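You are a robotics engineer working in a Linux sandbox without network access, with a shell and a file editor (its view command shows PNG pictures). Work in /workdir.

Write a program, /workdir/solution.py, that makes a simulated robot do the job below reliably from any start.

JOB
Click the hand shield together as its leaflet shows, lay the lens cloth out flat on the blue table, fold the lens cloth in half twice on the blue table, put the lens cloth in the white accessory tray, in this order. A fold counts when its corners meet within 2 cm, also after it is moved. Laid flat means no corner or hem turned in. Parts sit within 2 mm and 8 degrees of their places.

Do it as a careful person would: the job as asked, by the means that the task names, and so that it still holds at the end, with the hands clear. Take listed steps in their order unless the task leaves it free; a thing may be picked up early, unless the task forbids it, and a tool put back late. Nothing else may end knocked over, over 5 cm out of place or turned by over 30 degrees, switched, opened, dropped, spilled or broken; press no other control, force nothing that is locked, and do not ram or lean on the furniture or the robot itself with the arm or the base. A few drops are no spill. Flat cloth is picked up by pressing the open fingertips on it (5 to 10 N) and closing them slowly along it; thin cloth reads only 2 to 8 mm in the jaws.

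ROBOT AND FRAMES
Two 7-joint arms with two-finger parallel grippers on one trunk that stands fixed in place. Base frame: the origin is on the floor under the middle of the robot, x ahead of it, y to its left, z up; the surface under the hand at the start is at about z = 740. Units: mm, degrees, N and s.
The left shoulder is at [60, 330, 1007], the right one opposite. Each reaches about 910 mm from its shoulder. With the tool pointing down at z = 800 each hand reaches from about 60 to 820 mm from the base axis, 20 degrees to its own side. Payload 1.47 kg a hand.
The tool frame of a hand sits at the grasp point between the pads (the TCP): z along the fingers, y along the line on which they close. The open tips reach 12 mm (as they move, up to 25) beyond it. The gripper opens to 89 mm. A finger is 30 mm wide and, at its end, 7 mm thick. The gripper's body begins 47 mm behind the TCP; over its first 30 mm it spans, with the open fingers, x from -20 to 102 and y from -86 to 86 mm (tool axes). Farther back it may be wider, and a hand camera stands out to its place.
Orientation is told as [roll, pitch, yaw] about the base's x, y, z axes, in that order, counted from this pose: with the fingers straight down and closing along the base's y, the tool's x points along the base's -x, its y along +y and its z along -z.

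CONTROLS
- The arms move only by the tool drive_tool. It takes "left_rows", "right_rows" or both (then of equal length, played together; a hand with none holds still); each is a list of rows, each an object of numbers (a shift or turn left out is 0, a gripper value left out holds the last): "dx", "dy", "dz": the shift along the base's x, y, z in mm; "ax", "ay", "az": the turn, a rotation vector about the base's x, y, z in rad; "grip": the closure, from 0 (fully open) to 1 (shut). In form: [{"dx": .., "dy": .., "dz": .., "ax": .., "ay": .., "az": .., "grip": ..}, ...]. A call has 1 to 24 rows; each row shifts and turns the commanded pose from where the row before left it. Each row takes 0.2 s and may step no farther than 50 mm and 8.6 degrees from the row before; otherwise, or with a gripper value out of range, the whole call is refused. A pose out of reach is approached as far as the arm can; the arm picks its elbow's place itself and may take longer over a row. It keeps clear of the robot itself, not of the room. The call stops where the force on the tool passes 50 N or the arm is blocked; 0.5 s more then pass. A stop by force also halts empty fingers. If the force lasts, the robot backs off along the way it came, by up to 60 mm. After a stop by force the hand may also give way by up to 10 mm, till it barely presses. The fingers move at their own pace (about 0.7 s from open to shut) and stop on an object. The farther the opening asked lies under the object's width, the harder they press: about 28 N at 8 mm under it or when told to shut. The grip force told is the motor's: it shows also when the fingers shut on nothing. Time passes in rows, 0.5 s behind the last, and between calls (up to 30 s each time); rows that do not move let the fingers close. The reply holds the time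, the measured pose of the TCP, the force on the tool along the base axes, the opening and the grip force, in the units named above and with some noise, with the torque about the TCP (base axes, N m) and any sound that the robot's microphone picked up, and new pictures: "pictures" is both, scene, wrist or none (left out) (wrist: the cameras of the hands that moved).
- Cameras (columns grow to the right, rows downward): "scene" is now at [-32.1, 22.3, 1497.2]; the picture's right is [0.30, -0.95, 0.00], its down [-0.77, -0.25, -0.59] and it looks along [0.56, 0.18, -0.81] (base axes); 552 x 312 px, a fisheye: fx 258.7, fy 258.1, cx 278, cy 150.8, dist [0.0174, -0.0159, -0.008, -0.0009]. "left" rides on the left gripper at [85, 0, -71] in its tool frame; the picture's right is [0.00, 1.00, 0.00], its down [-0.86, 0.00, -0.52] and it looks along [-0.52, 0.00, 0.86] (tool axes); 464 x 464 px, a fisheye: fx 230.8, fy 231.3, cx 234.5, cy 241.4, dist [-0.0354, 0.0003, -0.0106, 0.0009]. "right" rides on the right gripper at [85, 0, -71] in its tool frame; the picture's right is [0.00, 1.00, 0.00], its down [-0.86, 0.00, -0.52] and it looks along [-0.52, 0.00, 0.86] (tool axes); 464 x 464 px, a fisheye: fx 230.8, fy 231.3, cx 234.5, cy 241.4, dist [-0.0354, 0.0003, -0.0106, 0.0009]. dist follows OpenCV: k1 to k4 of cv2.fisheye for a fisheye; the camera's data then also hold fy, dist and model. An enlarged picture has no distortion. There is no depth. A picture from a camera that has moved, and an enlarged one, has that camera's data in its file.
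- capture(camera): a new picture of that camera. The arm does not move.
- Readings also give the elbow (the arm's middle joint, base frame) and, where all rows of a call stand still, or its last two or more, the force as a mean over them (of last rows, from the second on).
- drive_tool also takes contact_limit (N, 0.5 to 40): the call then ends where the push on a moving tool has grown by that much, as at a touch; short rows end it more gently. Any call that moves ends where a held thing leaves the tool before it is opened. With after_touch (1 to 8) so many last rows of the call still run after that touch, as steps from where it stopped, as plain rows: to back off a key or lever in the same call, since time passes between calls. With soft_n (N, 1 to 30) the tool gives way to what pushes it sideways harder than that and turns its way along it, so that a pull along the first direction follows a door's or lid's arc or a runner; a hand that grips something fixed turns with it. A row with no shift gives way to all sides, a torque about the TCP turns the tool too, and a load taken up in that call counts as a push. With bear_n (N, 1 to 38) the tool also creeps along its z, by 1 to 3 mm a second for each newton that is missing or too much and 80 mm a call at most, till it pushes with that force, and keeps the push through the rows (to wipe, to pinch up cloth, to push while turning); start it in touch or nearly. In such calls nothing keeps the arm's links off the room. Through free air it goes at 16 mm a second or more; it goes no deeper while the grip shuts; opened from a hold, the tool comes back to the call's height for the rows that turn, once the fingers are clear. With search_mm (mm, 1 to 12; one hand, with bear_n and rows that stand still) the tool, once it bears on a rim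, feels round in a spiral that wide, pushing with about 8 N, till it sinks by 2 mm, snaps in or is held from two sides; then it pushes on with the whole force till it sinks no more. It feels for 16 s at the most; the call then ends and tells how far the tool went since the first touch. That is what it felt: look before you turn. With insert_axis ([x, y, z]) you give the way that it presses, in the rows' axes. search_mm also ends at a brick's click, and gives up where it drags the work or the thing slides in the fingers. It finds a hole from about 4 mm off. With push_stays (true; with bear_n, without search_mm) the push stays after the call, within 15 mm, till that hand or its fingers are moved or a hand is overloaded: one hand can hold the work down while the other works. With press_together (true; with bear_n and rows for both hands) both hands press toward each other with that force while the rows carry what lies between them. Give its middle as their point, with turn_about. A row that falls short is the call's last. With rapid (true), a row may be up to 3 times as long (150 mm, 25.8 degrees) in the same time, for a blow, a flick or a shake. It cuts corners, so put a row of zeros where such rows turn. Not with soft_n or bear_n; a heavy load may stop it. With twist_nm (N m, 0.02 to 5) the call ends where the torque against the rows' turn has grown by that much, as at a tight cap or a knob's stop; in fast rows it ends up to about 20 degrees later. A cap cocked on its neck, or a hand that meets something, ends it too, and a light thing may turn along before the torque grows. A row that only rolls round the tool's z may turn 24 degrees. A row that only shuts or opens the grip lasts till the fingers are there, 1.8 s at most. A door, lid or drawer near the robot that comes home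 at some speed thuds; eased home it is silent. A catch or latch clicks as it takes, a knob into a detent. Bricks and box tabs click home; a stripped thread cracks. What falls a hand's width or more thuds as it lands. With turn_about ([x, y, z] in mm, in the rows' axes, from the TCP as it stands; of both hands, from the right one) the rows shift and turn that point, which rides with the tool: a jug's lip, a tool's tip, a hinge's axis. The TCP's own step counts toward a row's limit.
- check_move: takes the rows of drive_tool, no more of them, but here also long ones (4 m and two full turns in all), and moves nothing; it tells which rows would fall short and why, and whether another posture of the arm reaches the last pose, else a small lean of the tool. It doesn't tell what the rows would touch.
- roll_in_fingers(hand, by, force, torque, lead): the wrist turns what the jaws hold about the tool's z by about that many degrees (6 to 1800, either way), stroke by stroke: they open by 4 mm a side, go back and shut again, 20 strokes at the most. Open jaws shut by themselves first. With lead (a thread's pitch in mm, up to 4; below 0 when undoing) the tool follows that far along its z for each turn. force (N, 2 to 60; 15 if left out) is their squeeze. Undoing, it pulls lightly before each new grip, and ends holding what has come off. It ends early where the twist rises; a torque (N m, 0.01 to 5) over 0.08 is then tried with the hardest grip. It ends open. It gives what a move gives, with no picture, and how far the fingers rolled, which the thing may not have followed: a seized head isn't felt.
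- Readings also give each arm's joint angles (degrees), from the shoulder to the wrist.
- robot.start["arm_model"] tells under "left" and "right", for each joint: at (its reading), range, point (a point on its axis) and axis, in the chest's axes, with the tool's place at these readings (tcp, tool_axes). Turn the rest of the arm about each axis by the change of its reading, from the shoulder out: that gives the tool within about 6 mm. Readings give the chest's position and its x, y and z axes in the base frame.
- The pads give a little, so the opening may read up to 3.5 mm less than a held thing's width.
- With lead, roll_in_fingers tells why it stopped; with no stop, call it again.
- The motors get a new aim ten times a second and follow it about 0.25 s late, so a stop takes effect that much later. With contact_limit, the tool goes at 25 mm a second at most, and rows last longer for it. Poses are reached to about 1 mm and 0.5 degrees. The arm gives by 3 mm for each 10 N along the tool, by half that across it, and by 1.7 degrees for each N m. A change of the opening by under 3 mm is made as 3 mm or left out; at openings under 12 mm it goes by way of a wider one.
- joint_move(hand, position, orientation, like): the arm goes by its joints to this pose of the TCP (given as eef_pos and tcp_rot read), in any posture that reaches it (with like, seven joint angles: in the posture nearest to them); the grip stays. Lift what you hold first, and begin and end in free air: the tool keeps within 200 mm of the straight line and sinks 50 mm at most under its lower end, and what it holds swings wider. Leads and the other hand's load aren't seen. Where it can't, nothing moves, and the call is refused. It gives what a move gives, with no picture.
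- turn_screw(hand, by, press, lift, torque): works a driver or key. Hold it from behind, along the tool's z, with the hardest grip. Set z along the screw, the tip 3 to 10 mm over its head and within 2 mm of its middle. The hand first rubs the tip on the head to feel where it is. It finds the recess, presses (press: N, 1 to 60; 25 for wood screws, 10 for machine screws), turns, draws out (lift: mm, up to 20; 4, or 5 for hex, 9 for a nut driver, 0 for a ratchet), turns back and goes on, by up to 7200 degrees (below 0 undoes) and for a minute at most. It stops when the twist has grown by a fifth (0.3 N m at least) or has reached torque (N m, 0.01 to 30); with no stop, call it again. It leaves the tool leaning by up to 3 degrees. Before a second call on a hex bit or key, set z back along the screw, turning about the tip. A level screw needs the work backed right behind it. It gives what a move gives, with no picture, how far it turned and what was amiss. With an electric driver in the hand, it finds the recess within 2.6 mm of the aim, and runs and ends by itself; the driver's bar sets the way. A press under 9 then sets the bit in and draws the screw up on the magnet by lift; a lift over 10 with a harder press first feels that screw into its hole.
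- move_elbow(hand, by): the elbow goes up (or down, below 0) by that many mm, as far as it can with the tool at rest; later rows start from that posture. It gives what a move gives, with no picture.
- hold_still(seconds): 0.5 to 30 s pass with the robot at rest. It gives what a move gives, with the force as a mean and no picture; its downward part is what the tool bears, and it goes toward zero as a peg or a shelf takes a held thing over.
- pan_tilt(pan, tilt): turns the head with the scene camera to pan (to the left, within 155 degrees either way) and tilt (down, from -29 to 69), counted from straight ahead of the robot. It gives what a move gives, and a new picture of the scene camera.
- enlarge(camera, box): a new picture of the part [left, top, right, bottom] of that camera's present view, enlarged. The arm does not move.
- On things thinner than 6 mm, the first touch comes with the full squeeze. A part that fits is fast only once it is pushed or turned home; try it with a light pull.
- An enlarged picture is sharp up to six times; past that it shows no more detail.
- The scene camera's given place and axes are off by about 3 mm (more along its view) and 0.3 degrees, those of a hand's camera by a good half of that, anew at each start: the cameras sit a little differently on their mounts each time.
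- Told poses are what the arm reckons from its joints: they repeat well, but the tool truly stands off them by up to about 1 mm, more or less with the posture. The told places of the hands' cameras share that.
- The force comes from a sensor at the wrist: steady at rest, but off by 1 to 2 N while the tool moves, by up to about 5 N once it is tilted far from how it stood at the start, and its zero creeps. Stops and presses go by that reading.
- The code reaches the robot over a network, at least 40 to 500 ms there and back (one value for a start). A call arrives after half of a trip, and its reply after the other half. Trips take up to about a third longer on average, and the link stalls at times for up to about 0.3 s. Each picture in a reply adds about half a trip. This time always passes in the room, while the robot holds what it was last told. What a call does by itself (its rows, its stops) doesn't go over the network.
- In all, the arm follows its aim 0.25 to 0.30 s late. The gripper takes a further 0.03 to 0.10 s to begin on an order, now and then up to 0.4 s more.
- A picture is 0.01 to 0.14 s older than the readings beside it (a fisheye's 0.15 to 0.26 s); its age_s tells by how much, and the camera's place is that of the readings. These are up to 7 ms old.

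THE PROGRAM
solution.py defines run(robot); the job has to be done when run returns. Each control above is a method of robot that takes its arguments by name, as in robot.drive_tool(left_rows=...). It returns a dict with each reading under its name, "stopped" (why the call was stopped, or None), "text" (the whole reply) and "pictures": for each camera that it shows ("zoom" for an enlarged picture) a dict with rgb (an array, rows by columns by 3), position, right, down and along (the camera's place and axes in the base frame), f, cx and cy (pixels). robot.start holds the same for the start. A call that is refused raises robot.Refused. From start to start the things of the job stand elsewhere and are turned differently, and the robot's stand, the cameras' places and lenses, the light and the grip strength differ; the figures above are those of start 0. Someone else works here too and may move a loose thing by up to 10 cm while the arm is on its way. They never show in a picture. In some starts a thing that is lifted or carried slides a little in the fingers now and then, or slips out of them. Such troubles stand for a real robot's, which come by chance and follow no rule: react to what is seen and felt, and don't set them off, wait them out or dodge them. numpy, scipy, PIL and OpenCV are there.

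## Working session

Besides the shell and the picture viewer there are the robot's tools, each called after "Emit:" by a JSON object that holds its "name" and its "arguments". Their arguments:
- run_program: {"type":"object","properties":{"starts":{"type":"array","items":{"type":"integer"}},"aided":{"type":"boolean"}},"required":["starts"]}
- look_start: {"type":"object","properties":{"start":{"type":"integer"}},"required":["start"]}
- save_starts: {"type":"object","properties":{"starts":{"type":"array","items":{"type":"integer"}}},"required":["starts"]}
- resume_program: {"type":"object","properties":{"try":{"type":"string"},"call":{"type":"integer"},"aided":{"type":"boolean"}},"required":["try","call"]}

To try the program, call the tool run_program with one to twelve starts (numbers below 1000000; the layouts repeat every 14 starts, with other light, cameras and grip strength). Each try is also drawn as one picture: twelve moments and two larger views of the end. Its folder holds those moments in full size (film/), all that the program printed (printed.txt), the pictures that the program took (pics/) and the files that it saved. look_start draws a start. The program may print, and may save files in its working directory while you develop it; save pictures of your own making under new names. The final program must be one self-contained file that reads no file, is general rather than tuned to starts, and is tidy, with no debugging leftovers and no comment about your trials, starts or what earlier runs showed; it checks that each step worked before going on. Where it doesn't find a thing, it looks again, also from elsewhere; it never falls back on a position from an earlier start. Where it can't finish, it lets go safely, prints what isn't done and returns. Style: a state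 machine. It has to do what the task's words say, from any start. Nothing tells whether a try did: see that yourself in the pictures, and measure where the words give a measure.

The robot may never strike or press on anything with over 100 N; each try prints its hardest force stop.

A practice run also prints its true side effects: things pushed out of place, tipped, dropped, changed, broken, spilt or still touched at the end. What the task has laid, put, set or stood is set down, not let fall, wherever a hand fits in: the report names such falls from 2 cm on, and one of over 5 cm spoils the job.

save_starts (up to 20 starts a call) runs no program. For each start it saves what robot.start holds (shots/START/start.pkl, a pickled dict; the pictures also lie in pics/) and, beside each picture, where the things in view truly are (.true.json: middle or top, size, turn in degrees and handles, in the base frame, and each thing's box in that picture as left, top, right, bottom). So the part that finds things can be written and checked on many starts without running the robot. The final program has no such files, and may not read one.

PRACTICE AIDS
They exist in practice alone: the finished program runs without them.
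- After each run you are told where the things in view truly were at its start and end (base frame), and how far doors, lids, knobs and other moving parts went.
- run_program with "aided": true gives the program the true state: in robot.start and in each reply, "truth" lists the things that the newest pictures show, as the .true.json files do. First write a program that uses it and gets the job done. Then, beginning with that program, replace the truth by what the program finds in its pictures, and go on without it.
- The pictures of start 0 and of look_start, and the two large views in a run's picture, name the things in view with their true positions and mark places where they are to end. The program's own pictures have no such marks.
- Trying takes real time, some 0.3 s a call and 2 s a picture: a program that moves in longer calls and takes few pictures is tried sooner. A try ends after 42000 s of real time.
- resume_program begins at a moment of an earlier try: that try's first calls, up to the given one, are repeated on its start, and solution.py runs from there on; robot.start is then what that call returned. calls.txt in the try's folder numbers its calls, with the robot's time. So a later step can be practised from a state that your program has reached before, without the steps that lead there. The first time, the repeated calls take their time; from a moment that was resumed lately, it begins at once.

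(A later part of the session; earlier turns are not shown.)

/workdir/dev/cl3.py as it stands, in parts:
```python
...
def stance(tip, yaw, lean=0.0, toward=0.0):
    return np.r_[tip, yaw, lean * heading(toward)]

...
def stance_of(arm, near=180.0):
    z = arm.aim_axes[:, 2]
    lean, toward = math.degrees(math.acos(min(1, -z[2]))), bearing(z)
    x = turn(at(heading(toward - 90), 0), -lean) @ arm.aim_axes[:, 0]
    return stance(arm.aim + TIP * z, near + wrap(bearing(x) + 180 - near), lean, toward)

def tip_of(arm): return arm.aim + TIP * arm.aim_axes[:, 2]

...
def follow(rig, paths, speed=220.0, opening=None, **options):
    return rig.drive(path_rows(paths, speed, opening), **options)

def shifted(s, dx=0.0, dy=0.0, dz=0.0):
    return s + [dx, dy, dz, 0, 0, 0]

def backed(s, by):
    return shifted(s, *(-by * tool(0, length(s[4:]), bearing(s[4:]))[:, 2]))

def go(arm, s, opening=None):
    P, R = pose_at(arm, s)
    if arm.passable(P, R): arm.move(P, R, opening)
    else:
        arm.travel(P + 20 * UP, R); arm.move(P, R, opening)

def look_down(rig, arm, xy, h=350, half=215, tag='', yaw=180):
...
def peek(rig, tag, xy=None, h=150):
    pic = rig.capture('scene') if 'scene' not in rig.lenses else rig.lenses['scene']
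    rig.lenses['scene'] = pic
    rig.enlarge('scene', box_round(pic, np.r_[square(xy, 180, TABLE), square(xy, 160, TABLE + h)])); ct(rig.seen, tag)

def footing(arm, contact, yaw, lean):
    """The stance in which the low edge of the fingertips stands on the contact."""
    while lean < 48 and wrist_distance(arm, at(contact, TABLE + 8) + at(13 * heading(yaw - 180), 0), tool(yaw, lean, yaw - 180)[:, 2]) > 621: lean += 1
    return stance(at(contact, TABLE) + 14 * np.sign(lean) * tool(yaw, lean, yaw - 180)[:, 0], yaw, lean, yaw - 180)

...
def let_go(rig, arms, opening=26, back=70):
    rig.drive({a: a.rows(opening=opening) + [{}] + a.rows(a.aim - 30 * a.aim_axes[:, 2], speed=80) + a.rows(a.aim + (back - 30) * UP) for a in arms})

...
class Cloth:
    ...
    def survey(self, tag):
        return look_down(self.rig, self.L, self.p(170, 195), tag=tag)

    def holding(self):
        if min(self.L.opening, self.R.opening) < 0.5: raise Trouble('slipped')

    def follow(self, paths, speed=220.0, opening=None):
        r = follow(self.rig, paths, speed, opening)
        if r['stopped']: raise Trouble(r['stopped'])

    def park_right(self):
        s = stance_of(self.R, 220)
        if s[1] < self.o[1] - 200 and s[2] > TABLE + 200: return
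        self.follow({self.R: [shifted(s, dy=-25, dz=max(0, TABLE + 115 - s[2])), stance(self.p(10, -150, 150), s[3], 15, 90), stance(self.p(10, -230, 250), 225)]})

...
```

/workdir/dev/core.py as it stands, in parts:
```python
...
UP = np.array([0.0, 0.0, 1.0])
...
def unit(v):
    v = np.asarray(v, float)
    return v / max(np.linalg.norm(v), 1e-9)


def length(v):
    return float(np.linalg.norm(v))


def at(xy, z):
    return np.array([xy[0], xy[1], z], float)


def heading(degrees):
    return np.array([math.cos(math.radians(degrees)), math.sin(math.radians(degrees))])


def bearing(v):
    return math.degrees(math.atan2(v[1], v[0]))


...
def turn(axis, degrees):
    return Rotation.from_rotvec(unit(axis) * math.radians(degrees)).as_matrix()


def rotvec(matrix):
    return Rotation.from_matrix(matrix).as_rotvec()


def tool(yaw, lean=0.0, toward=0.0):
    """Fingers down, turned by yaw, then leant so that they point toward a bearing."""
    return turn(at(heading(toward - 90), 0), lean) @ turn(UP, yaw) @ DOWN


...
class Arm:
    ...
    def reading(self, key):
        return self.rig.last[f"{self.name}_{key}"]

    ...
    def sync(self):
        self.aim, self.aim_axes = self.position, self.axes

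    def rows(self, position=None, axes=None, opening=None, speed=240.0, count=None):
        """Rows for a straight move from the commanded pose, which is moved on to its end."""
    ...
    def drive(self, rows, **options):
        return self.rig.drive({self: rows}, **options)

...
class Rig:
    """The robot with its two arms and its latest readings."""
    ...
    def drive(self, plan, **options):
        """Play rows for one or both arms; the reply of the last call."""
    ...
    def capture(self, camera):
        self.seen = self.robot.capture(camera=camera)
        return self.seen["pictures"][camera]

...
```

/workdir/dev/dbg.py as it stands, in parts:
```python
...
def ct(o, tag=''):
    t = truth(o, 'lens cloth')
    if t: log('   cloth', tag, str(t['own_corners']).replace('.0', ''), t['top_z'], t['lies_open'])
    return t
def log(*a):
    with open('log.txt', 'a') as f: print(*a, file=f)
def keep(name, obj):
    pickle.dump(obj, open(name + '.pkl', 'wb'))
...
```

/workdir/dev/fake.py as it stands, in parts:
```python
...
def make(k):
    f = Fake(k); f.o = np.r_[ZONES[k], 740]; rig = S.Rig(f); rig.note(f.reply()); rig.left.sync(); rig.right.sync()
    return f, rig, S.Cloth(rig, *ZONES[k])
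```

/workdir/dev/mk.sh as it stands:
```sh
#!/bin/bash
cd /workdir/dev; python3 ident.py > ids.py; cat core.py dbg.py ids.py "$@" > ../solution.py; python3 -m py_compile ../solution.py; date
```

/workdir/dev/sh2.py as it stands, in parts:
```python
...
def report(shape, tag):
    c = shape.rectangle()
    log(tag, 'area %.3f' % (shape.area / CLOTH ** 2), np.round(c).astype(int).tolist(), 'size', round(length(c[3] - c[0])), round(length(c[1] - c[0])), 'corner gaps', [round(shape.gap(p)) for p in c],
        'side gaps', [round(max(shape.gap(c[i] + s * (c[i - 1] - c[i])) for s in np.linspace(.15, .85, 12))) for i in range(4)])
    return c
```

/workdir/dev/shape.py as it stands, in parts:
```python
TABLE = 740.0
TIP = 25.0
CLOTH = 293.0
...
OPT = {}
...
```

Emit:
{"name": "resume_program", "arguments": {"try": "016_start2", "call": 141, "aided": true}}

```text
start 2: the program ran to its end; ended at 299 s after 7 calls; force stops 0; side effects: hs tray was pushed out of place; hs cloth is still touched; picture: runs/021_start2/film.png
truly, at the start (base frame, mm): clear cover glass middle [640.0, 12.0, 759.0], turned -90.0 degrees; dark green filter glass middle [560.0, 12.0, 759.0], turned -90.0 degrees; clear cover glass middle [480.0, 12.0, 759.0], turned -90.0 degrees; yellow glass retainer middle [383.0, -55.0, 756.0], turned 46.0 degrees; black shield grip middle [384.0, 205.0, 771.0], turned 0.0 degrees; lens cloth middle [461.0, 463.0, 760.0], its own corners [[434.0, 566.0, 741.0], [471.0, 438.0, 741.0], [422.0, 347.0, 741.0], [493.0, 382.0, 770.0]], 21% lying open; blue table top [670.0, 490.0, 740.0], turned -90.0 degrees; white accessory tray top [500.0, 763.0, 744.0], turned -86.0 degrees; short kitting board middle [520.0, 130.0, 749.0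], turned -90.0 degrees; hand shield middle [554.0, 208.0, 766.0], turned -90.0 degrees
truly, at the end (base frame, mm): clear cover glass middle [640.0, 12.0, 759.0], turned -90.0 degrees; dark green filter glass middle [560.0, 12.0, 759.0], turned -90.0 degrees; clear cover glass middle [480.0, 12.0, 759.0], turned -90.0 degrees; yellow glass retainer middle [383.0, -55.0, 756.0], turned 46.0 degrees; black shield grip middle [384.0, 205.0, 771.0], turned 0.0 degrees; lens cloth middle [461.0, 413.0, 746.0], its own corners [[592.0, 490.0, 741.0], [575.0, 500.0, 741.0], [331.0, 483.0, 741.0], [334.0, 481.0, 741.0]], 46% lying open; blue table top [670.0, 490.0, 740.0], turned -90.0 degrees; white accessory tray top [500.0, 825.0, 744.0], turned -90.0 degrees; hand shield middle [554.0, 208.0, 766.0], turned -90.0 degrees; short kitting board middle [520.0, 130.0, 749.0], turned -90.0 degrees; shield leaflet middle [815.0, 456.0, 873.0], turned -87.0 degrees; white accessory tray middle [500.0, 825.0, 755.0], turned -90.0 degrees
```

Emit:
{"name": "resume_program", "arguments": {"try": "016_start2", "call": 141, "aided": true}}

```text
start 2: the program ran to its end; ended at 299 s after 7 calls; force stops 0; side effects: hs tray was pushed out of place; hs cloth is still touched; picture: runs/022_start2/film.png
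truly, at the start (base frame, mm): clear cover glass middle [640.0, 12.0, 759.0], turned -90.0 degrees; dark green filter glass middle [560.0, 12.0, 759.0], turned -90.0 degrees; clear cover glass middle [480.0, 12.0, 759.0], turned -90.0 degrees; yellow glass retainer middle [383.0, -55.0, 756.0], turned 46.0 degrees; black shield grip middle [384.0, 205.0, 771.0], turned 0.0 degrees; lens cloth middle [461.0, 463.0, 760.0], its own corners [[434.0, 566.0, 741.0], [471.0, 438.0, 741.0], [422.0, 347.0, 741.0], [493.0, 382.0, 770.0]], 21% lying open; blue table top [670.0, 490.0, 740.0], turned -90.0 degrees; white accessory tray top [500.0, 763.0, 744.0], turned -86.0 degrees; short kitting board middle [520.0, 130.0, 749.0], turned -90.0 degrees; hand shield middle [554.0, 208.0, 766.0], turned -90.0 degrees
truly, at the end (base frame, mm): clear cover glass middle [640.0, 12.0, 759.0], turned -90.0 degrees; dark green filter glass middle [560.0, 12.0, 759.0], turned -90.0 degrees; clear cover glass middle [480.0, 12.0, 759.0], turned -90.0 degrees; yellow glass retainer middle [383.0, -55.0, 756.0], turned 46.0 degrees; black shield grip middle [384.0, 205.0, 771.0], turned 0.0 degrees; lens cloth middle [462.0, 413.0, 746.0], its own corners [[596.0, 489.0, 741.0], [575.0, 500.0, 742.0], [330.0, 482.0, 741.0], [334.0, 481.0, 741.0]], 46% lying open; blue table top [670.0, 490.0, 740.0], turned -90.0 degrees; white accessory tray top [500.0, 825.0, 744.0], turned -90.0 degrees; hand shield middle [554.0, 208.0, 766.0], turned -90.0 degrees; short kitting board middle [520.0, 130.0, 749.0], turned -90.0 degrees; shield leaflet middle [815.0, 456.0, 873.0], turned -87.0 degrees; white accessory tray middle [500.0, 825.0, 755.0], turned -90.0 degrees
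```

Emit:
{"name": "resume_program", "arguments": {"try": "016_start2", "call": 141, "aided": true}}

```text
start 2: the program ran to its end; ended at 299 s after 7 calls; force stops 0; side effects: hs tray was pushed out of place; hs cloth is still touched; picture: runs/023_start2/film.png
truly, at the start (base frame, mm): clear cover glass middle [640.0, 12.0, 759.0], turned -90.0 degrees; dark green filter glass middle [560.0, 12.0, 759.0], turned -90.0 degrees; clear cover glass middle [480.0, 12.0, 759.0], turned -90.0 degrees; yellow glass retainer middle [383.0, -55.0, 756.0], turned 46.0 degrees; black shield grip middle [384.0, 205.0, 771.0], turned 0.0 degrees; lens cloth middle [461.0, 463.0, 760.0], its own corners [[434.0, 566.0, 741.0], [471.0, 438.0, 741.0], [422.0, 347.0, 741.0], [493.0, 382.0, 770.0]], 21% lying open; blue table top [670.0, 490.0, 740.0], turned -90.0 degrees; white accessory tray top [500.0, 763.0, 744.0], turned -86.0 degrees; short kitting board middle [520.0, 130.0, 749.0], turned -90.0 degrees; hand shield middle [554.0, 208.0, 766.0], turned -90.0 degrees
truly, at the end (base frame, mm): clear cover glass middle [640.0, 12.0, 759.0], turned -90.0 degrees; dark green filter glass middle [560.0, 12.0, 759.0], turned -90.0 degrees; clear cover glass middle [480.0, 12.0, 759.0], turned -90.0 degrees; yellow glass retainer middle [383.0, -55.0, 756.0], turned 46.0 degrees; black shield grip middle [384.0, 205.0, 771.0], turned 0.0 degrees; lens cloth middle [462.0, 408.0, 745.0], its own corners [[597.0, 486.0, 741.0], [579.0, 496.0, 741.0], [327.0, 473.0, 741.0], [329.0, 474.0, 741.0]], 47% lying open; blue table top [670.0, 490.0, 740.0], turned -90.0 degrees; white accessory tray top [500.0, 825.0, 744.0], turned -90.0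 degrees; hand shield middle [554.0, 208.0, 766.0], turned -90.0 degrees; short kitting board middle [520.0, 130.0, 749.0], turned -90.0 degrees; shield leaflet middle [815.0, 456.0, 873.0], turned -87.0 degrees; white accessory tray middle [500.0, 825.0, 755.0], turned -90.0 degrees
```

```bash
cd /workdir; for r in 021 022 023; do ls -ld --time-style=full-iso runs/${r}_start2/log.txt; cut -c1-330 runs/${r}_start2/log.txt | sed 's/ J\[[-0-9,]*\]//g; s/ T\[[-0-9.,]*\]//g'; done
```

```text
-rw-r--r-- 1 agent agent 1027 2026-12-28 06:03:52.738459290 +0000 runs/021_start2/log.txt
variant 15 44 -14 10
t290.3 l [455.4,456.9,770.3] [0.1,-14.3,-85.4] F[0.5,0.4,0.1] w44.5/0.1 r [329.5,94.0,1014.5] [0.0,-0.1,-135.0] F[-0.4,-0.1,0.3] w26.3/0.1  
   cloth before [[611, 471, 741], [605, 479, 742], [311, 457, 741], [314, 459, 741]] 756.0 0.5
t291.7 l [457.4,457.6,767.5] [0.0,-14.0,-85.3] F[-2.6,-1.5,16.3] w45.6/3.8  
t297.5 l [459.5,459.0,769.1] [0.8,-13.9,-85.6] F[-0.2,1.0,16.1] w2.5/9.8  
   cloth closed [[593, 489, 741], [579, 498, 741], [335, 485, 741], [338, 483, 741]] 760.0 0.45
moved [[-18.0, 18.0], [-26.0, 19.0], [24.0, 28.0], [24.0, 24.0]]
t298.8 l [454.6,457.1,789.9] [0.2,-13.9,-85.5] F[0.4,0.4,0.3] w2.0/10.2  
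   cloth lifted [[592, 491, 741], [575, 500, 741], [331, 483, 741], [334, 481, 741]] 779.0 0.46
moved [[-19.0, 20.0], [-30.0, 21.0], [20.0, 26.0], [20.0, 22.0]]
-rw-r--r-- 1 agent agent 1026 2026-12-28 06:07:12.376870684 +0000 runs/022_start2/log.txt
variant 24 44 -14 10
t290.3 l [455.4,456.9,770.3] [0.1,-14.3,-85.4] F[0.5,0.4,0.1] w44.5/0.1 r [329.5,94.0,1014.5] [0.0,-0.1,-135.0] F[-0.4,-0.1,0.3] w26.3/0.1  
   cloth before [[611, 471, 741], [605, 479, 742], [311, 457, 741], [314, 459, 741]] 756.0 0.5
t291.7 l [458.1,457.8,767.2] [-0.1,-13.9,-85.3] F[-3.5,-2.8,24.1] w45.9/5.6  
t297.5 l [459.7,459.8,769.1] [1.1,-13.8,-85.5] F[-2.8,0.6,25.3] w3.6/5.1  
   cloth closed [[595, 489, 741], [582, 498, 741], [337, 486, 741], [341, 486, 741]] 760.0 0.46
moved [[-16.0, 18.0], [-23.0, 19.0], [26.0, 29.0], [27.0, 27.0]]
t298.8 l [455.0,456.7,787.0] [0.3,-14.2,-85.8] F[0.3,0.4,0.5] w2.0/28.3  
   cloth lifted [[596, 489, 741], [575, 500, 742], [330, 482, 741], [334, 481, 741]] 777.0 0.46
moved [[-15.0, 18.0], [-30.0, 21.0], [19.0, 25.0], [20.0, 22.0]]
-rw-r--r-- 1 agent agent 1016 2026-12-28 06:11:02.228419239 +0000 runs/023_start2/log.txt
variant 15 44 0 18
t290.5 l [455.3,457.5,766.8] [0.3,-0.3,-85.5] F[0.3,0.2,0.1] w44.5/0.1 r [329.5,94.1,1014.5] [0.0,-0.1,-135.0] F[-0.4,0.1,0.1] w26.3/0.1  
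   cloth before [[611, 471, 741], [605, 479, 742], [311, 457, 741], [314, 459, 741]] 756.0 0.5
t291.9 l [457.6,457.7,765.1] [0.2,-0.2,-85.5] F[-3.2,-0.8,17.4] w45.6/3.2  
t297.7 l [459.6,458.1,766.5] [0.7,0.0,-85.5] F[-0.4,-0.2,16.1] w2.5/7.4  
   cloth closed [[597, 486, 741], [585, 495, 742], [334, 477, 741], [337, 478, 741]] 757.0 0.46
moved [[-14.0, 15.0], [-20.0, 16.0], [23.0, 20.0], [23.0, 19.0]]
t299.0 l [455.2,456.8,787.6] [0.2,-0.1,-85.5] F[0.5,-0.1,0.1] w2.5/7.1  
   cloth lifted [[597, 486, 741], [579, 496, 741], [327, 473, 741], [329, 474, 741]] 777.0 0.47
moved [[-14.0, 15.0], [-26.0, 17.0], [16.0, 16.0], [15.0, 15.0]]
```

```bash
cd /workdir
cat dev/clear.py dev/fake.py dev/t2.py dev/off.py dev/ov.py; grep -h "cloth" runs/020_start2/log.txt | head -4
```

```text
import sys, pickle, re, glob
sys.path.insert(0,'/workdir/dev')
from core import *
def spheres(model, joints):
    p, r, pts, ax = model.forward(np.array(joints))
    out = []
    def cap(a, b, rad, name):
        for s in np.linspace(0, 1, max(2, int(length(b - a) / 25) + 1)): out.append((*(a + s * (b - a)), rad, name))
    cap(pts[1], pts[2], 58, 0); cap(pts[2], pts[3], 60, 1)
    cap(pts[3] - 40 * ax[3], pts[3] + 40 * ax[3], 55, 1)
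    u = ax[4] * np.sign((pts[4] - pts[3]) @ ax[4]); k = pts[4] - 342.5 * u
    cap(pts[3], k + 60 * u, 55, 2); cap(k + 60 * u, pts[4], 48, 2)
    cap(pts[4] - 30 * ax[5], pts[4] + 30 * ax[5], 48, 3)
    z = r[:, 2]
    cap(pts[6] - 110 * z, pts[6] + 60 * z, 45, 4)
    for x in (0, 40, 82):
        for y in ((-66, -33, 0, 33, 66) if x == 0 else (-15, 15)):
            out.append((*(p + r @ [x, y, -67]), 20, 5)); out.append((*(p + r @ [x, y, -90]), 20, 5))
    cap(p - 40 * z, p + 10 * z, 16, 6)
    return np.array(out)
def gap(ml, jl, mr, jr):
    a, b = spheres(ml, jl), spheres(mr, jr)
    d = np.linalg.norm(a[:, None, :3] - b[None, :, :3], axis=2) - a[:, None, 3] - b[None, :, 3]
    i, j = np.unravel_index(np.argmin(d), d.shape)
    return round(d[i, j]), int(a[i, 4]), int(b[j, 4])
class Rb: pass
def rig_for(k, cls=Rig):
    r = Rb(); r.start = pickle.load(open(f'/workdir/shots/{k}/start.pkl', 'rb')); return cls(r)
if __name__ == '__main__':
    for d in sys.argv[1:]:
        k = int(d.split('start')[1]); rig = rig_for(k % 14); J = {'l': rig.left.joints, 'r': rig.right.joints}; lo = []
        for line in open(f'/workdir/runs/{d}/log.txt'):
            m = re.findall(r' ([lr]) \[.*?J\[([-0-9,]*)\]', line)
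            for h, j in m: J[h] = np.radians([int(v) for v in j.split(',')])
            if m:
                g = gap(rig.left.model, J['l'], rig.right.model, J['r'])
                flag = 'BLOCK' if 'blocked' in line else 'FORCE' if 'passed its limit' in line else 'SHORT' if 'reach' in line or 'robot itself' in line else ''
                if g[0] < 25 or flag: lo.append((line.split()[0], g, flag))
        print(d, lo[:8])
import sys, pickle; sys.path.insert(0,'/workdir'); sys.path.insert(0,'/workdir/dev')
import numpy as np, solution as S, clear
from core import *
S.log = lambda *a: None; S.peek = lambda *a, **k: None; S.Rig.note = S._note
class Fake:
    """Kinematic stand-in: reports reach, joint margins and clearance between the arms."""
    class Refused(Exception): pass
    def __init__(self, k, grip=4.2):
        self.start = pickle.load(open(f'/workdir/shots/{k}/start.pkl', 'rb')); self.s = dict(self.start); self.grip = grip
        self.m = {h: Kinematics(self.start['arm_model'][h], np.array(self.start['chest position']), self.start['chest axes']) for h in ('left', 'right')}
        self.J = {h: np.radians(self.start[h + '_joint angles']) for h in self.m}; self.pose = {h: self.m[h].forward(self.J[h])[:2] for h in self.m}; self.t = 0; self.quiet = False
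    def reply(self):
        for h in self.m:
            self.s[h + '_eef_pos'] = list(self.pose[h][0]); self.s[h + '_tcp_rot'] = angles_of(self.pose[h][1]); self.s[h + '_joint angles'] = list(np.degrees(self.J[h]))
        return dict(self.s, stopped=None, text='')
    def joint_move(self, hand, position, orientation, like=None):
        R = Rotation.from_euler('xyz', orientation, degrees=True).as_matrix() @ DOWN
        self.pose[hand] = np.array(position), R; self.J[hand] = self.m[hand].posture(*self.pose[hand]); self.t += 3
        print('  joint_move', hand, np.round(position)); return self.reply()
    def drive_tool(self, left_rows=None, right_rows=None, **o):
        rows = {h: r for h, r in (('left', left_rows), ('right', right_rows)) if r}; worst = {h: 999 for h in rows}; g = (999,); low = {h: 999 for h in rows}
        for i in range(len(next(iter(rows.values())))):
            self.t += .2
            for h, r in rows.items():
                r = r[i]; d = np.array([r.get(k, 0) for k in ('dx', 'dy', 'dz', 'ax', 'ay', 'az')], float)
                assert length(d[:3]) <= 50 and length(d[3:]) <= .1501, d
                P, R = self.pose[h]; self.pose[h] = P + d[:3], Rotation.from_rotvec(d[3:]).as_matrix() @ R
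                if 'grip' in r: self.s[h + '_grip_width'] = max(self.grip, 88.8 * (1 - r['grip']))
                seed = self.J[h].copy(); seed[2] *= .7; j = self.m[h].solve(*self.pose[h], seed)
                if j is None: worst[h] = -999
                else: self.J[h] = j; worst[h] = min(worst[h], self.m[h].margin(j))
            g = min(g, clear.gap(self.m['left'], self.J['left'], self.m['right'], self.J['right']) + (str(np.round(self.pose['right'][0] - self.o).astype(int)),))
        if 'bear_n' in o:
            for h in rows:
                P, R = self.pose[h]; self.pose[h] = P - UP * (P[2] + 25 * R[2, 2] - 13 * abs(R[2, 0]) - 740), R
        self.t += .7
        if not self.quiet and 'bear_n' not in o: print('  t%.0f' % self.t, ' '.join('%s %s lean %d margin %d J%s' % (h[0], np.round(self.pose[h][0] + 25 * self.pose[h][1][:, 2] - self.o).astype(int), np.degrees(np.arccos(min(1, -self.pose[h][1][2, 2]))), worst[h], np.degrees(self.J[h])[[2, 4, 5, 6]].astype(int)) for h in rows), 'gap', g)
        return self.reply()
ZONES = {0: (320, 322.5), 1: (370, 172.5), 7: (370, 122.5)}
def make(k):
    f = Fake(k); f.o = np.r_[ZONES[k], 740]; rig = S.Rig(f); rig.note(f.reply()); rig.left.sync(); rig.right.sync()
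    return f, rig, S.Cloth(rig, *ZONES[k])
from fake import *
class Sh:
    def __init__(s, p): s.outline = np.array([p, p + .1])
for k in map(int, sys.argv[1:]):
    f, rig, C = make(k); f.hold_still=lambda **k:None; rig.enlarge=rig.capture=lambda *a:None; rig.seen={}
    S.OPT.update(open2=46, inset=4, lean2=14, bias=(3,7), n=0); S.keep=lambda *a:None; S.ct=lambda *a:{'own_corners':np.zeros((4,3))}; S.see=lambda rig,arm,p,*a: Sh(p)
    C.park_right(); S.go(C.L, S.stance(C.p(100,200,250),180))
    S.fold_one(C,[C.p(21,19),C.p(0,312),C.p(291,333),C.p(313,38)]); C.park_right(); print('fold2')
    S.go(C.L, S.stance(C.p(100,200,250),180))
    S.fold_two(C,[C.p(2,5),C.p(-8,150),C.p(283,170),C.p(293,25)]); C.park_right(); print('carry')
    S.go(C.L, S.stance(C.p(100,200,250),180))
    S.carry(C,[C.p(50,58),C.p(80,200),C.p(223,170),C.p(193,27)], C.p(180,440), 4)
import json, glob, sys, pickle
from PIL import Image
from core import *
def load(path):
    p = json.load(open(path.replace('.png', '.json')))
    for k in ('position', 'right', 'down', 'along', 'dist'):
        if k in p: p[k] = np.array(p[k])
    p['rgb'] = np.array(Image.open(path).convert('RGB'))
    return p
def grid(plan, every=10, ref=(0, 0)):
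    im = plan.rgb.copy()
    for x in np.arange(math.ceil((plan.x.min() - ref[0]) / every) * every, plan.x.max() - ref[0], every):
        r = int(round((x + ref[0] - plan.origin[0]) / plan.step)); im[r, ::4] = (0, 255, 0); cv2.putText(im, str(int(x)), (0, r), 0, .35, (255, 255, 255))
    for y in np.arange(math.ceil((plan.y.min() - ref[1]) / every) * every, plan.y.max() - ref[1], every):
        c = int(round((y + ref[1] - plan.origin[1]) / plan.step)); im[::4, c] = (0, 255, 0); cv2.putText(im, str(int(y)), (c, 10), 0, .35, (255, 255, 255))
    return im
def tile(ims, cols, out='/workdir/pics/m.png'):
    ims = [np.dstack([i] * 3) if i.ndim == 2 else i for i in ims]
    h = max(i.shape[0] for i in ims); w = max(i.shape[1] for i in ims)
    W = np.zeros((h * ((len(ims) + cols - 1) // cols), w * min(cols, len(ims)), 3), np.uint8)
    for k, i in enumerate(ims): W[k // cols * h:k // cols * h + i.shape[0], k % cols * w:k % cols * w + i.shape[1]] = i
    Image.fromarray(W).save(out)
import sys; sys.path.insert(0,'/workdir/dev')
from off import *
import re
# ov.py pattern cols size dirs...
pat,cols,size=sys.argv[1],int(sys.argv[2]),int(sys.argv[3]); ims=[]
for d in sys.argv[4:]:
    for f in sorted(glob.glob(f'/workdir/runs/{d}/over_*.pkl')):
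        tag=f.split('over_')[1][:-4]
        if not re.search(pat,tag): continue
        pic,t,xy,half=pickle.load(open(f,'rb'))[:4]
        P=Plan(pic,xy,half+10,742,2*(half+10)/size); im=P.rgb[:size,:size].copy()
        if t:
            for k,c in enumerate(t['own_corners']):
                q=P.cell(on_plane(pic,project(pic,np.array(c,float)),742)); cv2.circle(im,tuple(int(v) for v in q),3,(255,0,0),1)
        cv2.putText(im,d.split('start')[1]+':'+tag+(' %.2f'%t['lies_open'] if t else ''),(2,12),0,.42,(255,255,255))
        ims.append(im)
tile(ims,cols)
   cloth flat [[611, 656, 746], [320, 635, 741], [341, 341, 741], [633, 360, 741]] 747.0 1.0
   cloth hang1 [[587, 541, 760], [600, 554, 793], [314, 494, 792], [306, 487, 781]] 916.0 0.14
   cloth fold1 [[590, 441, 741], [598, 476, 741], [308, 440, 742], [306, 448, 740]] 766.0 0.44
   cloth O [[590, 441, 741], [598, 476, 741], [308, 440, 742], [306, 448, 740]] 766.0 0.44
```

View /workdir/runs/023_start2/film.png

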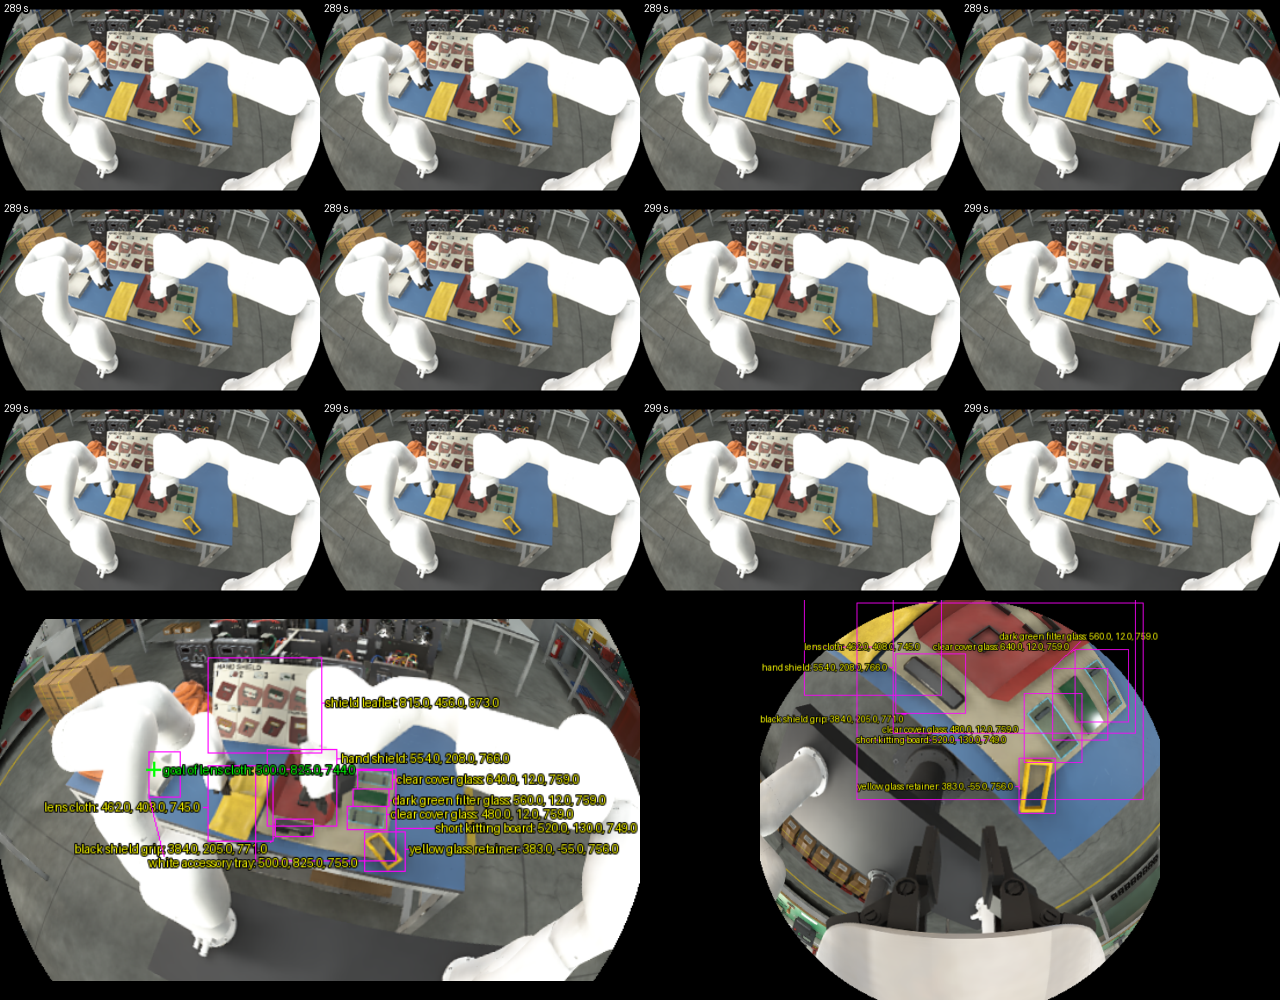

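```bash
cd /workdir; cat > dev/f2.py <<'E'
def reach_of(opening): return np.interp(opening, [0, 28, 51, 63, 75, 88], [24.7, 25.2, 22.9, 20.6, 17.6, 12.6])

def pinch(rig, stances, opening, force=7, lift=12):
    gap = TIP - reach_of(opening)
    follow(rig, {a: [shifted(backed(s, -gap), dz=28), shifted(backed(s, -gap), dz=4)] for a, s in stances.items()}, opening=opening)
    rig.drive({a: [{}, {}, {}] for a in stances}, bear_n=force, insert_axis=[0, 0, -1])
    rig.drive({a: [{'grip': 1.0}, {}] for a in stances})
    rig.drive({a: [{'dz': lift / 2}] * 2 for a in stances})
    for a, s in stances.items():
        a.sync(); log('GRIP', a.name, np.round(s), opening, '->', a.opening, a.reading('grasp_force'), np.round(tip_of(a) - s[:3], 1))

def sweep(rig, paths, speed=200.0, opening=None, **options):
    plan = {a: [] for a in paths}
    for k in range(len(next(iter(paths.values())))):
        legs = {a: (tip_of(a), a.aim_axes, p[k][0] - tip_of(a), rotvec(p[k][1] @ a.aim_axes.T)) for a, p in paths.items()}
        n = max(max(math.ceil(length(d) / (0.2 * speed)), math.ceil(length(w) / 0.145), 1) for _, _, d, w in legs.values())
        for s in np.arange(1, n + 1) / n:
            for a, (p, r, d, w) in legs.items():
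                r = Rotation.from_rotvec(s * w).as_matrix() @ r
                plan[a] += a.rows(p + s * d - TIP * r[:, 2], r, opening, count=1)
    return rig.drive(plan, **options)

def sideways(yaw, pitch=0.0):
    """Fingers level toward a bearing, closing up and down, the camera on the robot's side."""
    z = at(heading(yaw), 0); x = at(heading(yaw + 90 * np.sign(yaw)), 0)
    r = np.column_stack([x, np.cross(z, x), z])
    return turn(at(heading(yaw + 90), 0), pitch) @ r

def fold_one(self, c):
    rig, L, R = self.rig, self.L, self.R
    a, b = (c[0] + c[3]) / 2, (c[1] + c[2]) / 2
    w = unit(b - a); yaw = bearing(w) + 180
    st = {R: footing(R, a + 8 * w, yaw, 15), L: footing(L, b - 8 * w, yaw, -12)}
    self.follow({h: [shifted(s, dz=110)] for h, s in st.items()}); pinch(rig, st, 42, 8)
    sr, sl = stance_of(R, 270), stance_of(L, 270)
    d = length(sl[:2] - sr[:2]) - 1
    def both(u, v, way, z, lean, right, up=0):
        return stance(self.p(u, v, z + up), way + 180, right, 90), stance(at(self.p(u, v) + d * heading(way), TABLE + z), way + 180, lean, 90)
    way = bearing(w); first = sr[:2] - self.o; V = OPT['start']
    self.both([(shifted(sr, dz=150), shifted(sl, dz=150))] + [both(*(first + s * ([0, V] - first)), way + s * (5 - way), 165, 10 * s, 25 + 27 * s) for s in (.2, .4, .6, .8, 1)], 150)
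    self.holding(); peek(rig, 'hang1', self.p(150, 200))
    self.both([both(0, V, 5, 135, 10, 52), both(-3, V - 55, 5, 108, 10, 42), both(-6, V - 140, 5, 30, 10, 26), both(-7, V - 185, 5, 13, 10, 16, 2)], 100)
    let_go(rig, (L, R))

def fold_two(self, c):
    rig, L, R = self.rig, self.L, self.R
    w = unit(c[2] + c[3] - c[0] - c[1]); across = np.array([-w[1], w[0]]); x0 = self.o[0]
    grips, tips = {}, {}
    for h, corner, yaw, inward in ((L, c[1], -OPT['yawL'], -1), (R, c[0], OPT['yawR'], 1)):
        grips[h] = sideways(yaw)
        u = -5 - 15 * abs(heading(yaw)[1])
        tips[h] = np.array([x0 + u, corner[1] + inward * OPT['depth'], TABLE + 1])
    pitched = {L: sideways(-OPT['yawL'], OPT['pitchL']), R: sideways(OPT['yawR'], OPT['pitchR'])}
    log('tips', {h.name: np.round(t - at(self.o, TABLE)) for h, t in tips.items()})
    back = lambda h, by: tips[h] - by * grips[h][:, 2]
    sweep(rig, {h: [(back(h, 90) + 170 * UP, sideways(y, 40))] for h, y in ((L, -OPT['yawL']), (R, OPT['yawR']))}, opening=64)
    sweep(rig, {h: [(back(h, 90) + 60 * UP, pitched[h]), (back(h, 60), pitched[h])] for h in (L, R)})
    keep('side', (rig.capture('left'), rig.capture('right'))); ct(rig.seen, 'side')
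    r = sweep(rig, {h: [(back(h, 0), pitched[h])] for h in (L, R)}, contact_limit=6)
    rig.drive({h: [{'grip': 1.0}, {}] for h in (L, R)}); log('GRIP', L.opening, R.opening)
    keep('held', (rig.capture('left'), rig.capture('right'))); ct(rig.seen, 'held')
    half = CLOTH / 2
    def pose(h, s, z, angle):
        far = c[2] if h is L else c[3]
        inset = (tips[h][:2] - far) @ w + CLOTH
        return at(tips[h][:2] + (s(inset)) * w, TABLE + z), turn(UP, OPT['swing'] * (h is R) * -angle / 120) @ turn(at(across, 0), angle) @ grips[h]
    def at_part(f, z, angle, short=0): return {h: pose(h, lambda i: f * (CLOTH - 2 * i) - short, z + (OPT['up'] * f if h is R else 0), angle) for h in (L, R)}
    way = [at_part(.04, 35, 25), at_part(.25, 80, 65), at_part(.5, 105, 90), at_part(.75, 70, 105)]
    sweep(rig, {h: [p[h] for p in way] for h in (L, R)}, 120); peek(rig, 'over', self.p(150, 100))
    way = [at_part(1, 24, OPT['angle'], 14)]
    sweep(rig, {h: [p[h] for p in way] for h in (L, R)}, 80); peek(rig, 'down', self.p(150, 100))
    keep('down', (rig.capture('left'), rig.capture('right')))
    rig.drive({h: h.rows(opening=18) + [{}] + h.rows(h.aim - 45 * h.aim_axes[:, 2] + at(12 * w, 0), speed=80) + h.rows(h.aim + 90 * UP) for h in (L, R)})
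    sweep(rig, {R: [(self.p(10, -150, 170), tool(270, 40, 90))], L: [(self.p(170, 220, 220), tool(120, 15, -90))]})

OPT.update(start=222, yawL=50, yawR=65, pitchL=8, pitchR=18, depth=22, swing=18, up=14, angle=115)
E
cat > dev/t3.py <<'E'
from fake import *
for k in map(int, sys.argv[1:]):
    f, rig, C = make(k); rig.enlarge=rig.capture=lambda *a:None; rig.seen={}
    S.keep=lambda *a:None; S.ct=lambda *a:None
    C.park_right(); S.go(C.L, S.stance(C.p(100,200,250),180))
    S.fold_one(C,[C.p(21,19),C.p(0,312),C.p(291,333),C.p(313,38)]); C.park_right(); print('fold2')
    S.go(C.L, S.stance(C.p(100,200,250),180))
    S.fold_two(C,[C.p(-28,18),C.p(-40,163),C.p(251,188),C.p(263,43)]); C.park_right()
E
cat > dev/e18.py <<'E'
def run(robot):
    rig = Rig(robot); L, R = rig.left, rig.right
    C = Cloth(rig, 320, 322.5)
    fold_one(C, report(C.survey('flat'), 'flat')); C.park_right()
    c = report(look_down(rig, L, C.p(110, 110), 300, 180, 'fold1'), 'fold1')
    fold_two(C, c); C.park_right()
    c = report(look_down(rig, L, C.p(180, 110), 230, 130, 'fold2'), 'fold2')
E
dev/mk.sh shape.py sh2.py cl3.py f2.py e18.py; cd dev; python3 t3.py 0; python3 t3.py 7 | sed -n '/fold2/,$p'
```

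```text
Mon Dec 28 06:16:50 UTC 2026
  t5 l [100 200 250] lean 0 margin 23 J[ -8  -1  70 -26] gap (311, 5, 5, '[ 141 -367  265]')
  t8 l [147 301 113] lean 11 margin 58 J[-4 12 61 46] r [166  47 119] lean 41 margin 37 J[  4  39  37 -68] gap (215, 4, 5, '[167  30 138]')
  t10 l [147 301   6] lean 11 margin 67 J[-1 14 46 43] r [166  48  12] lean 41 margin 33 J[  6  43  31 -75] gap (214, 3, 5, '[167  31  31]')
  t12 l [147 301   3] lean 11 margin 67 J[ 0 14 46 44] r [166  48   9] lean 41 margin 32 J[  4  46  31 -77] gap (214, 4, 5, '[167  31  27]')
  t13 l [147 301  15] lean 11 margin 67 J[ 0 13 47 44] r [166  48  21] lean 41 margin 33 J[  2  47  32 -76] gap (214, 4, 5, '[167  31  33]')
  t18 l [252 244 165] lean 9 margin 68 J[  5 -12  57  -9] r [  0 222 165] lean 71 margin 12 J[ 16  72   4 -10] gap (53, 0, 3, '[ -2 198 173]')
  t22 l [245  59  13] lean 9 margin 60 J[  2 -18  37  16] r [-7 37 15] lean 15 margin 8 J[-14  25  41  48] gap (54, 0, 3, '[ -2 198 163]')
  t24 l [245  54  83] lean 9 margin 60 J[  2 -14  46  13] r [-7 29 84] lean 15 margin 48 J[-9 17 46 53] gap (44, 2, 4, '[ -7  22 108]')
  t27 r [  10 -230  250] lean 0 margin 58 J[-2  0 71 12] gap (40, 2, 4, '[ -7  -3 139]')
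fold2
  t29 l [100 200 250] lean 0 margin 54 J[ -8  -2  70 -26] gap (126, 3, 5, '[  10 -230  275]')
  t33 l [-74 210 171] lean 49 margin -51 J[ -51   26   80 -226] r [-57 -42 171] lean 49 margin 55 J[  -3 -113    0   24] gap (49, 0, 5, '[-65 -59 187]')
  t35 l [-55 187   1] lean 81 margin -95 J[ -18   52   98 -270] r [-44 -14   1] lean 72 margin 4 J[  10 -170   51   78] gap (61, 0, 5, '[-65 -60 158]')
  t36 l [-16 141   1] lean 81 margin -95 J[ -11   56   90 -270] r [-19  40   1] lean 72 margin 5 J[   7 -169   43   78] gap (93, 6, 6, '[-29  18   9]')
  t37 l [-16 141   1] lean 81 margin -94 J[  -8   55   89 -269] r [-19  40   1] lean 72 margin 5 J[   6 -169   42   79] gap (93, 6, 6, '[-29  18   9]')
  t41 l [169 157  70] lean 56 margin -85 J[   0   35   92 -130] r [182  57  80] lean 61 margin -999 J[  62 -209  -27  146] gap (93, 6, 6, '[ 5 21 63]')
  t43 l [217 161  24] lean 58 margin 46 J[   0   34   99 -117] r [235  62  38] lean 63 margin -999 J[  62 -209  -27  146] gap (114, 6, 6, '[192  36  84]')
  t45 l [236 200 137] lean 58 margin 25 J[   1   36  117 -107] r [248  23 148] lean 63 margin -999 J[  62 -209  -27  146] gap (145, 1, 5, '[249   0 115]')
  t47 l [170 220 220] lean 14 margin 37 J[ -4  13  76 -97] r [  10 -150  170] lean 39 margin -999 J[  42 -164  -29  126] gap (174, 6, 6, '[189 -42 167]')
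  t50 r [  10 -230  250] lean 0 margin -15 J[  -6 -175  -88  190] gap (154, 1, 3, '[  10 -220  261]')
fold2
  t28 l [100 200 250] lean 0 margin 58 J[-3  0 70  1] gap (150, 3, 5, '[  10 -230  275]')
  t33 l [-74 210 171] lean 49 margin -1 J[ -54   -3   62 -170] r [-57 -42 171] lean 49 margin 19 J[ -1 -35 -26 -71] gap (177, 5, 5, '[ -41 -124  223]')
  t34 l [-55 187   1] lean 82 margin -82 J[-139   33   40 -257] r [-44 -14   1] lean 72 margin 2 J[  3 -13 -91 -98] gap (194, 6, 6, '[-54 -36   9]')
  t36 l [-16 141   1] lean 82 margin -88 J[-134   45   26 -263] r [-19  40   1] lean 72 margin 8 J[  4 -11 -82 -96] gap (93, 6, 6, '[-29  18   9]')
  t37 l [-16 141   1] lean 82 margin -91 J[-134   48   28 -266] r [-19  40   1] lean 72 margin 12 J[  3 -10 -82 -95] gap (93, 6, 6, '[-29  18   9]')
  t41 l [169 157  70] lean 56 margin -83 J[-119    9   57  -97] r [182  57  80] lean 61 margin 8 J[   5 -103  -49   78] gap (93, 6, 6, '[ 5 21 63]')
  t42 l [217 161  24] lean 58 margin 27 J[-105  -26   72  -68] r [235  62  38] lean 63 margin -999 J[  -1 -105  -57   97] gap (94, 6, 6, '[192  36  84]')
  t45 l [236 200 137] lean 58 margin -8 J[-38 -75 117 -40] r [248  23 148] lean 63 margin -999 J[  -1 -105  -57   97] gap (102, 6, 6, '[236  40  49]')
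  t47 l [170 220 220] lean 14 margin -9 J[ -19 -103  148  -13] r [  10 -150  170] lean 39 margin -999 J[   0 -124  -48   64] gap (159, 6, 6, '[219 -21 163]')
  t50 r [  10 -230  250] lean 0 margin -3 J[  -6 -178  -73  168] gap (282, 5, 5, '[  10 -156  174]')
```

```bash
cd /workdir
ls runs/016_start2/*.pkl runs/019_start2/*.pkl runs/012_start1/*.pkl; python3 dev/ov.py 'open|fold|E' 5 380 016_start2 019_start2 012_start1
```

```text
runs/012_start1/over_01_flat.pkl
runs/012_start1/over_02_fold1.pkl
runs/012_start1/over_03_E.pkl
runs/012_start1/over_04_E.pkl
runs/012_start1/over_05_fold2.pkl
runs/012_start1/over_06_carried.pkl
runs/016_start2/lift.pkl
runs/016_start2/lift2.pkl
runs/016_start2/over_01_flat.pkl
runs/016_start2/over_02_fold1.pkl
runs/016_start2/over_03_open.pkl
runs/016_start2/over_04_open.pkl
runs/016_start2/over_05_E.pkl
runs/016_start2/over_06_O.pkl
runs/016_start2/over_07_fold2.pkl
runs/016_start2/over_08_open2.pkl
runs/016_start2/over_09_tray.pkl
runs/019_start2/lift.pkl
runs/019_start2/over_01_flat.pkl
runs/019_start2/over_02_fold1.pkl
runs/019_start2/over_03_E.pkl
runs/019_start2/over_04_E.pkl
runs/019_start2/over_05_fold2.pkl
runs/019_start2/over_06_open2.pkl
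runs/019_start2/over_07_tray.pkl
```

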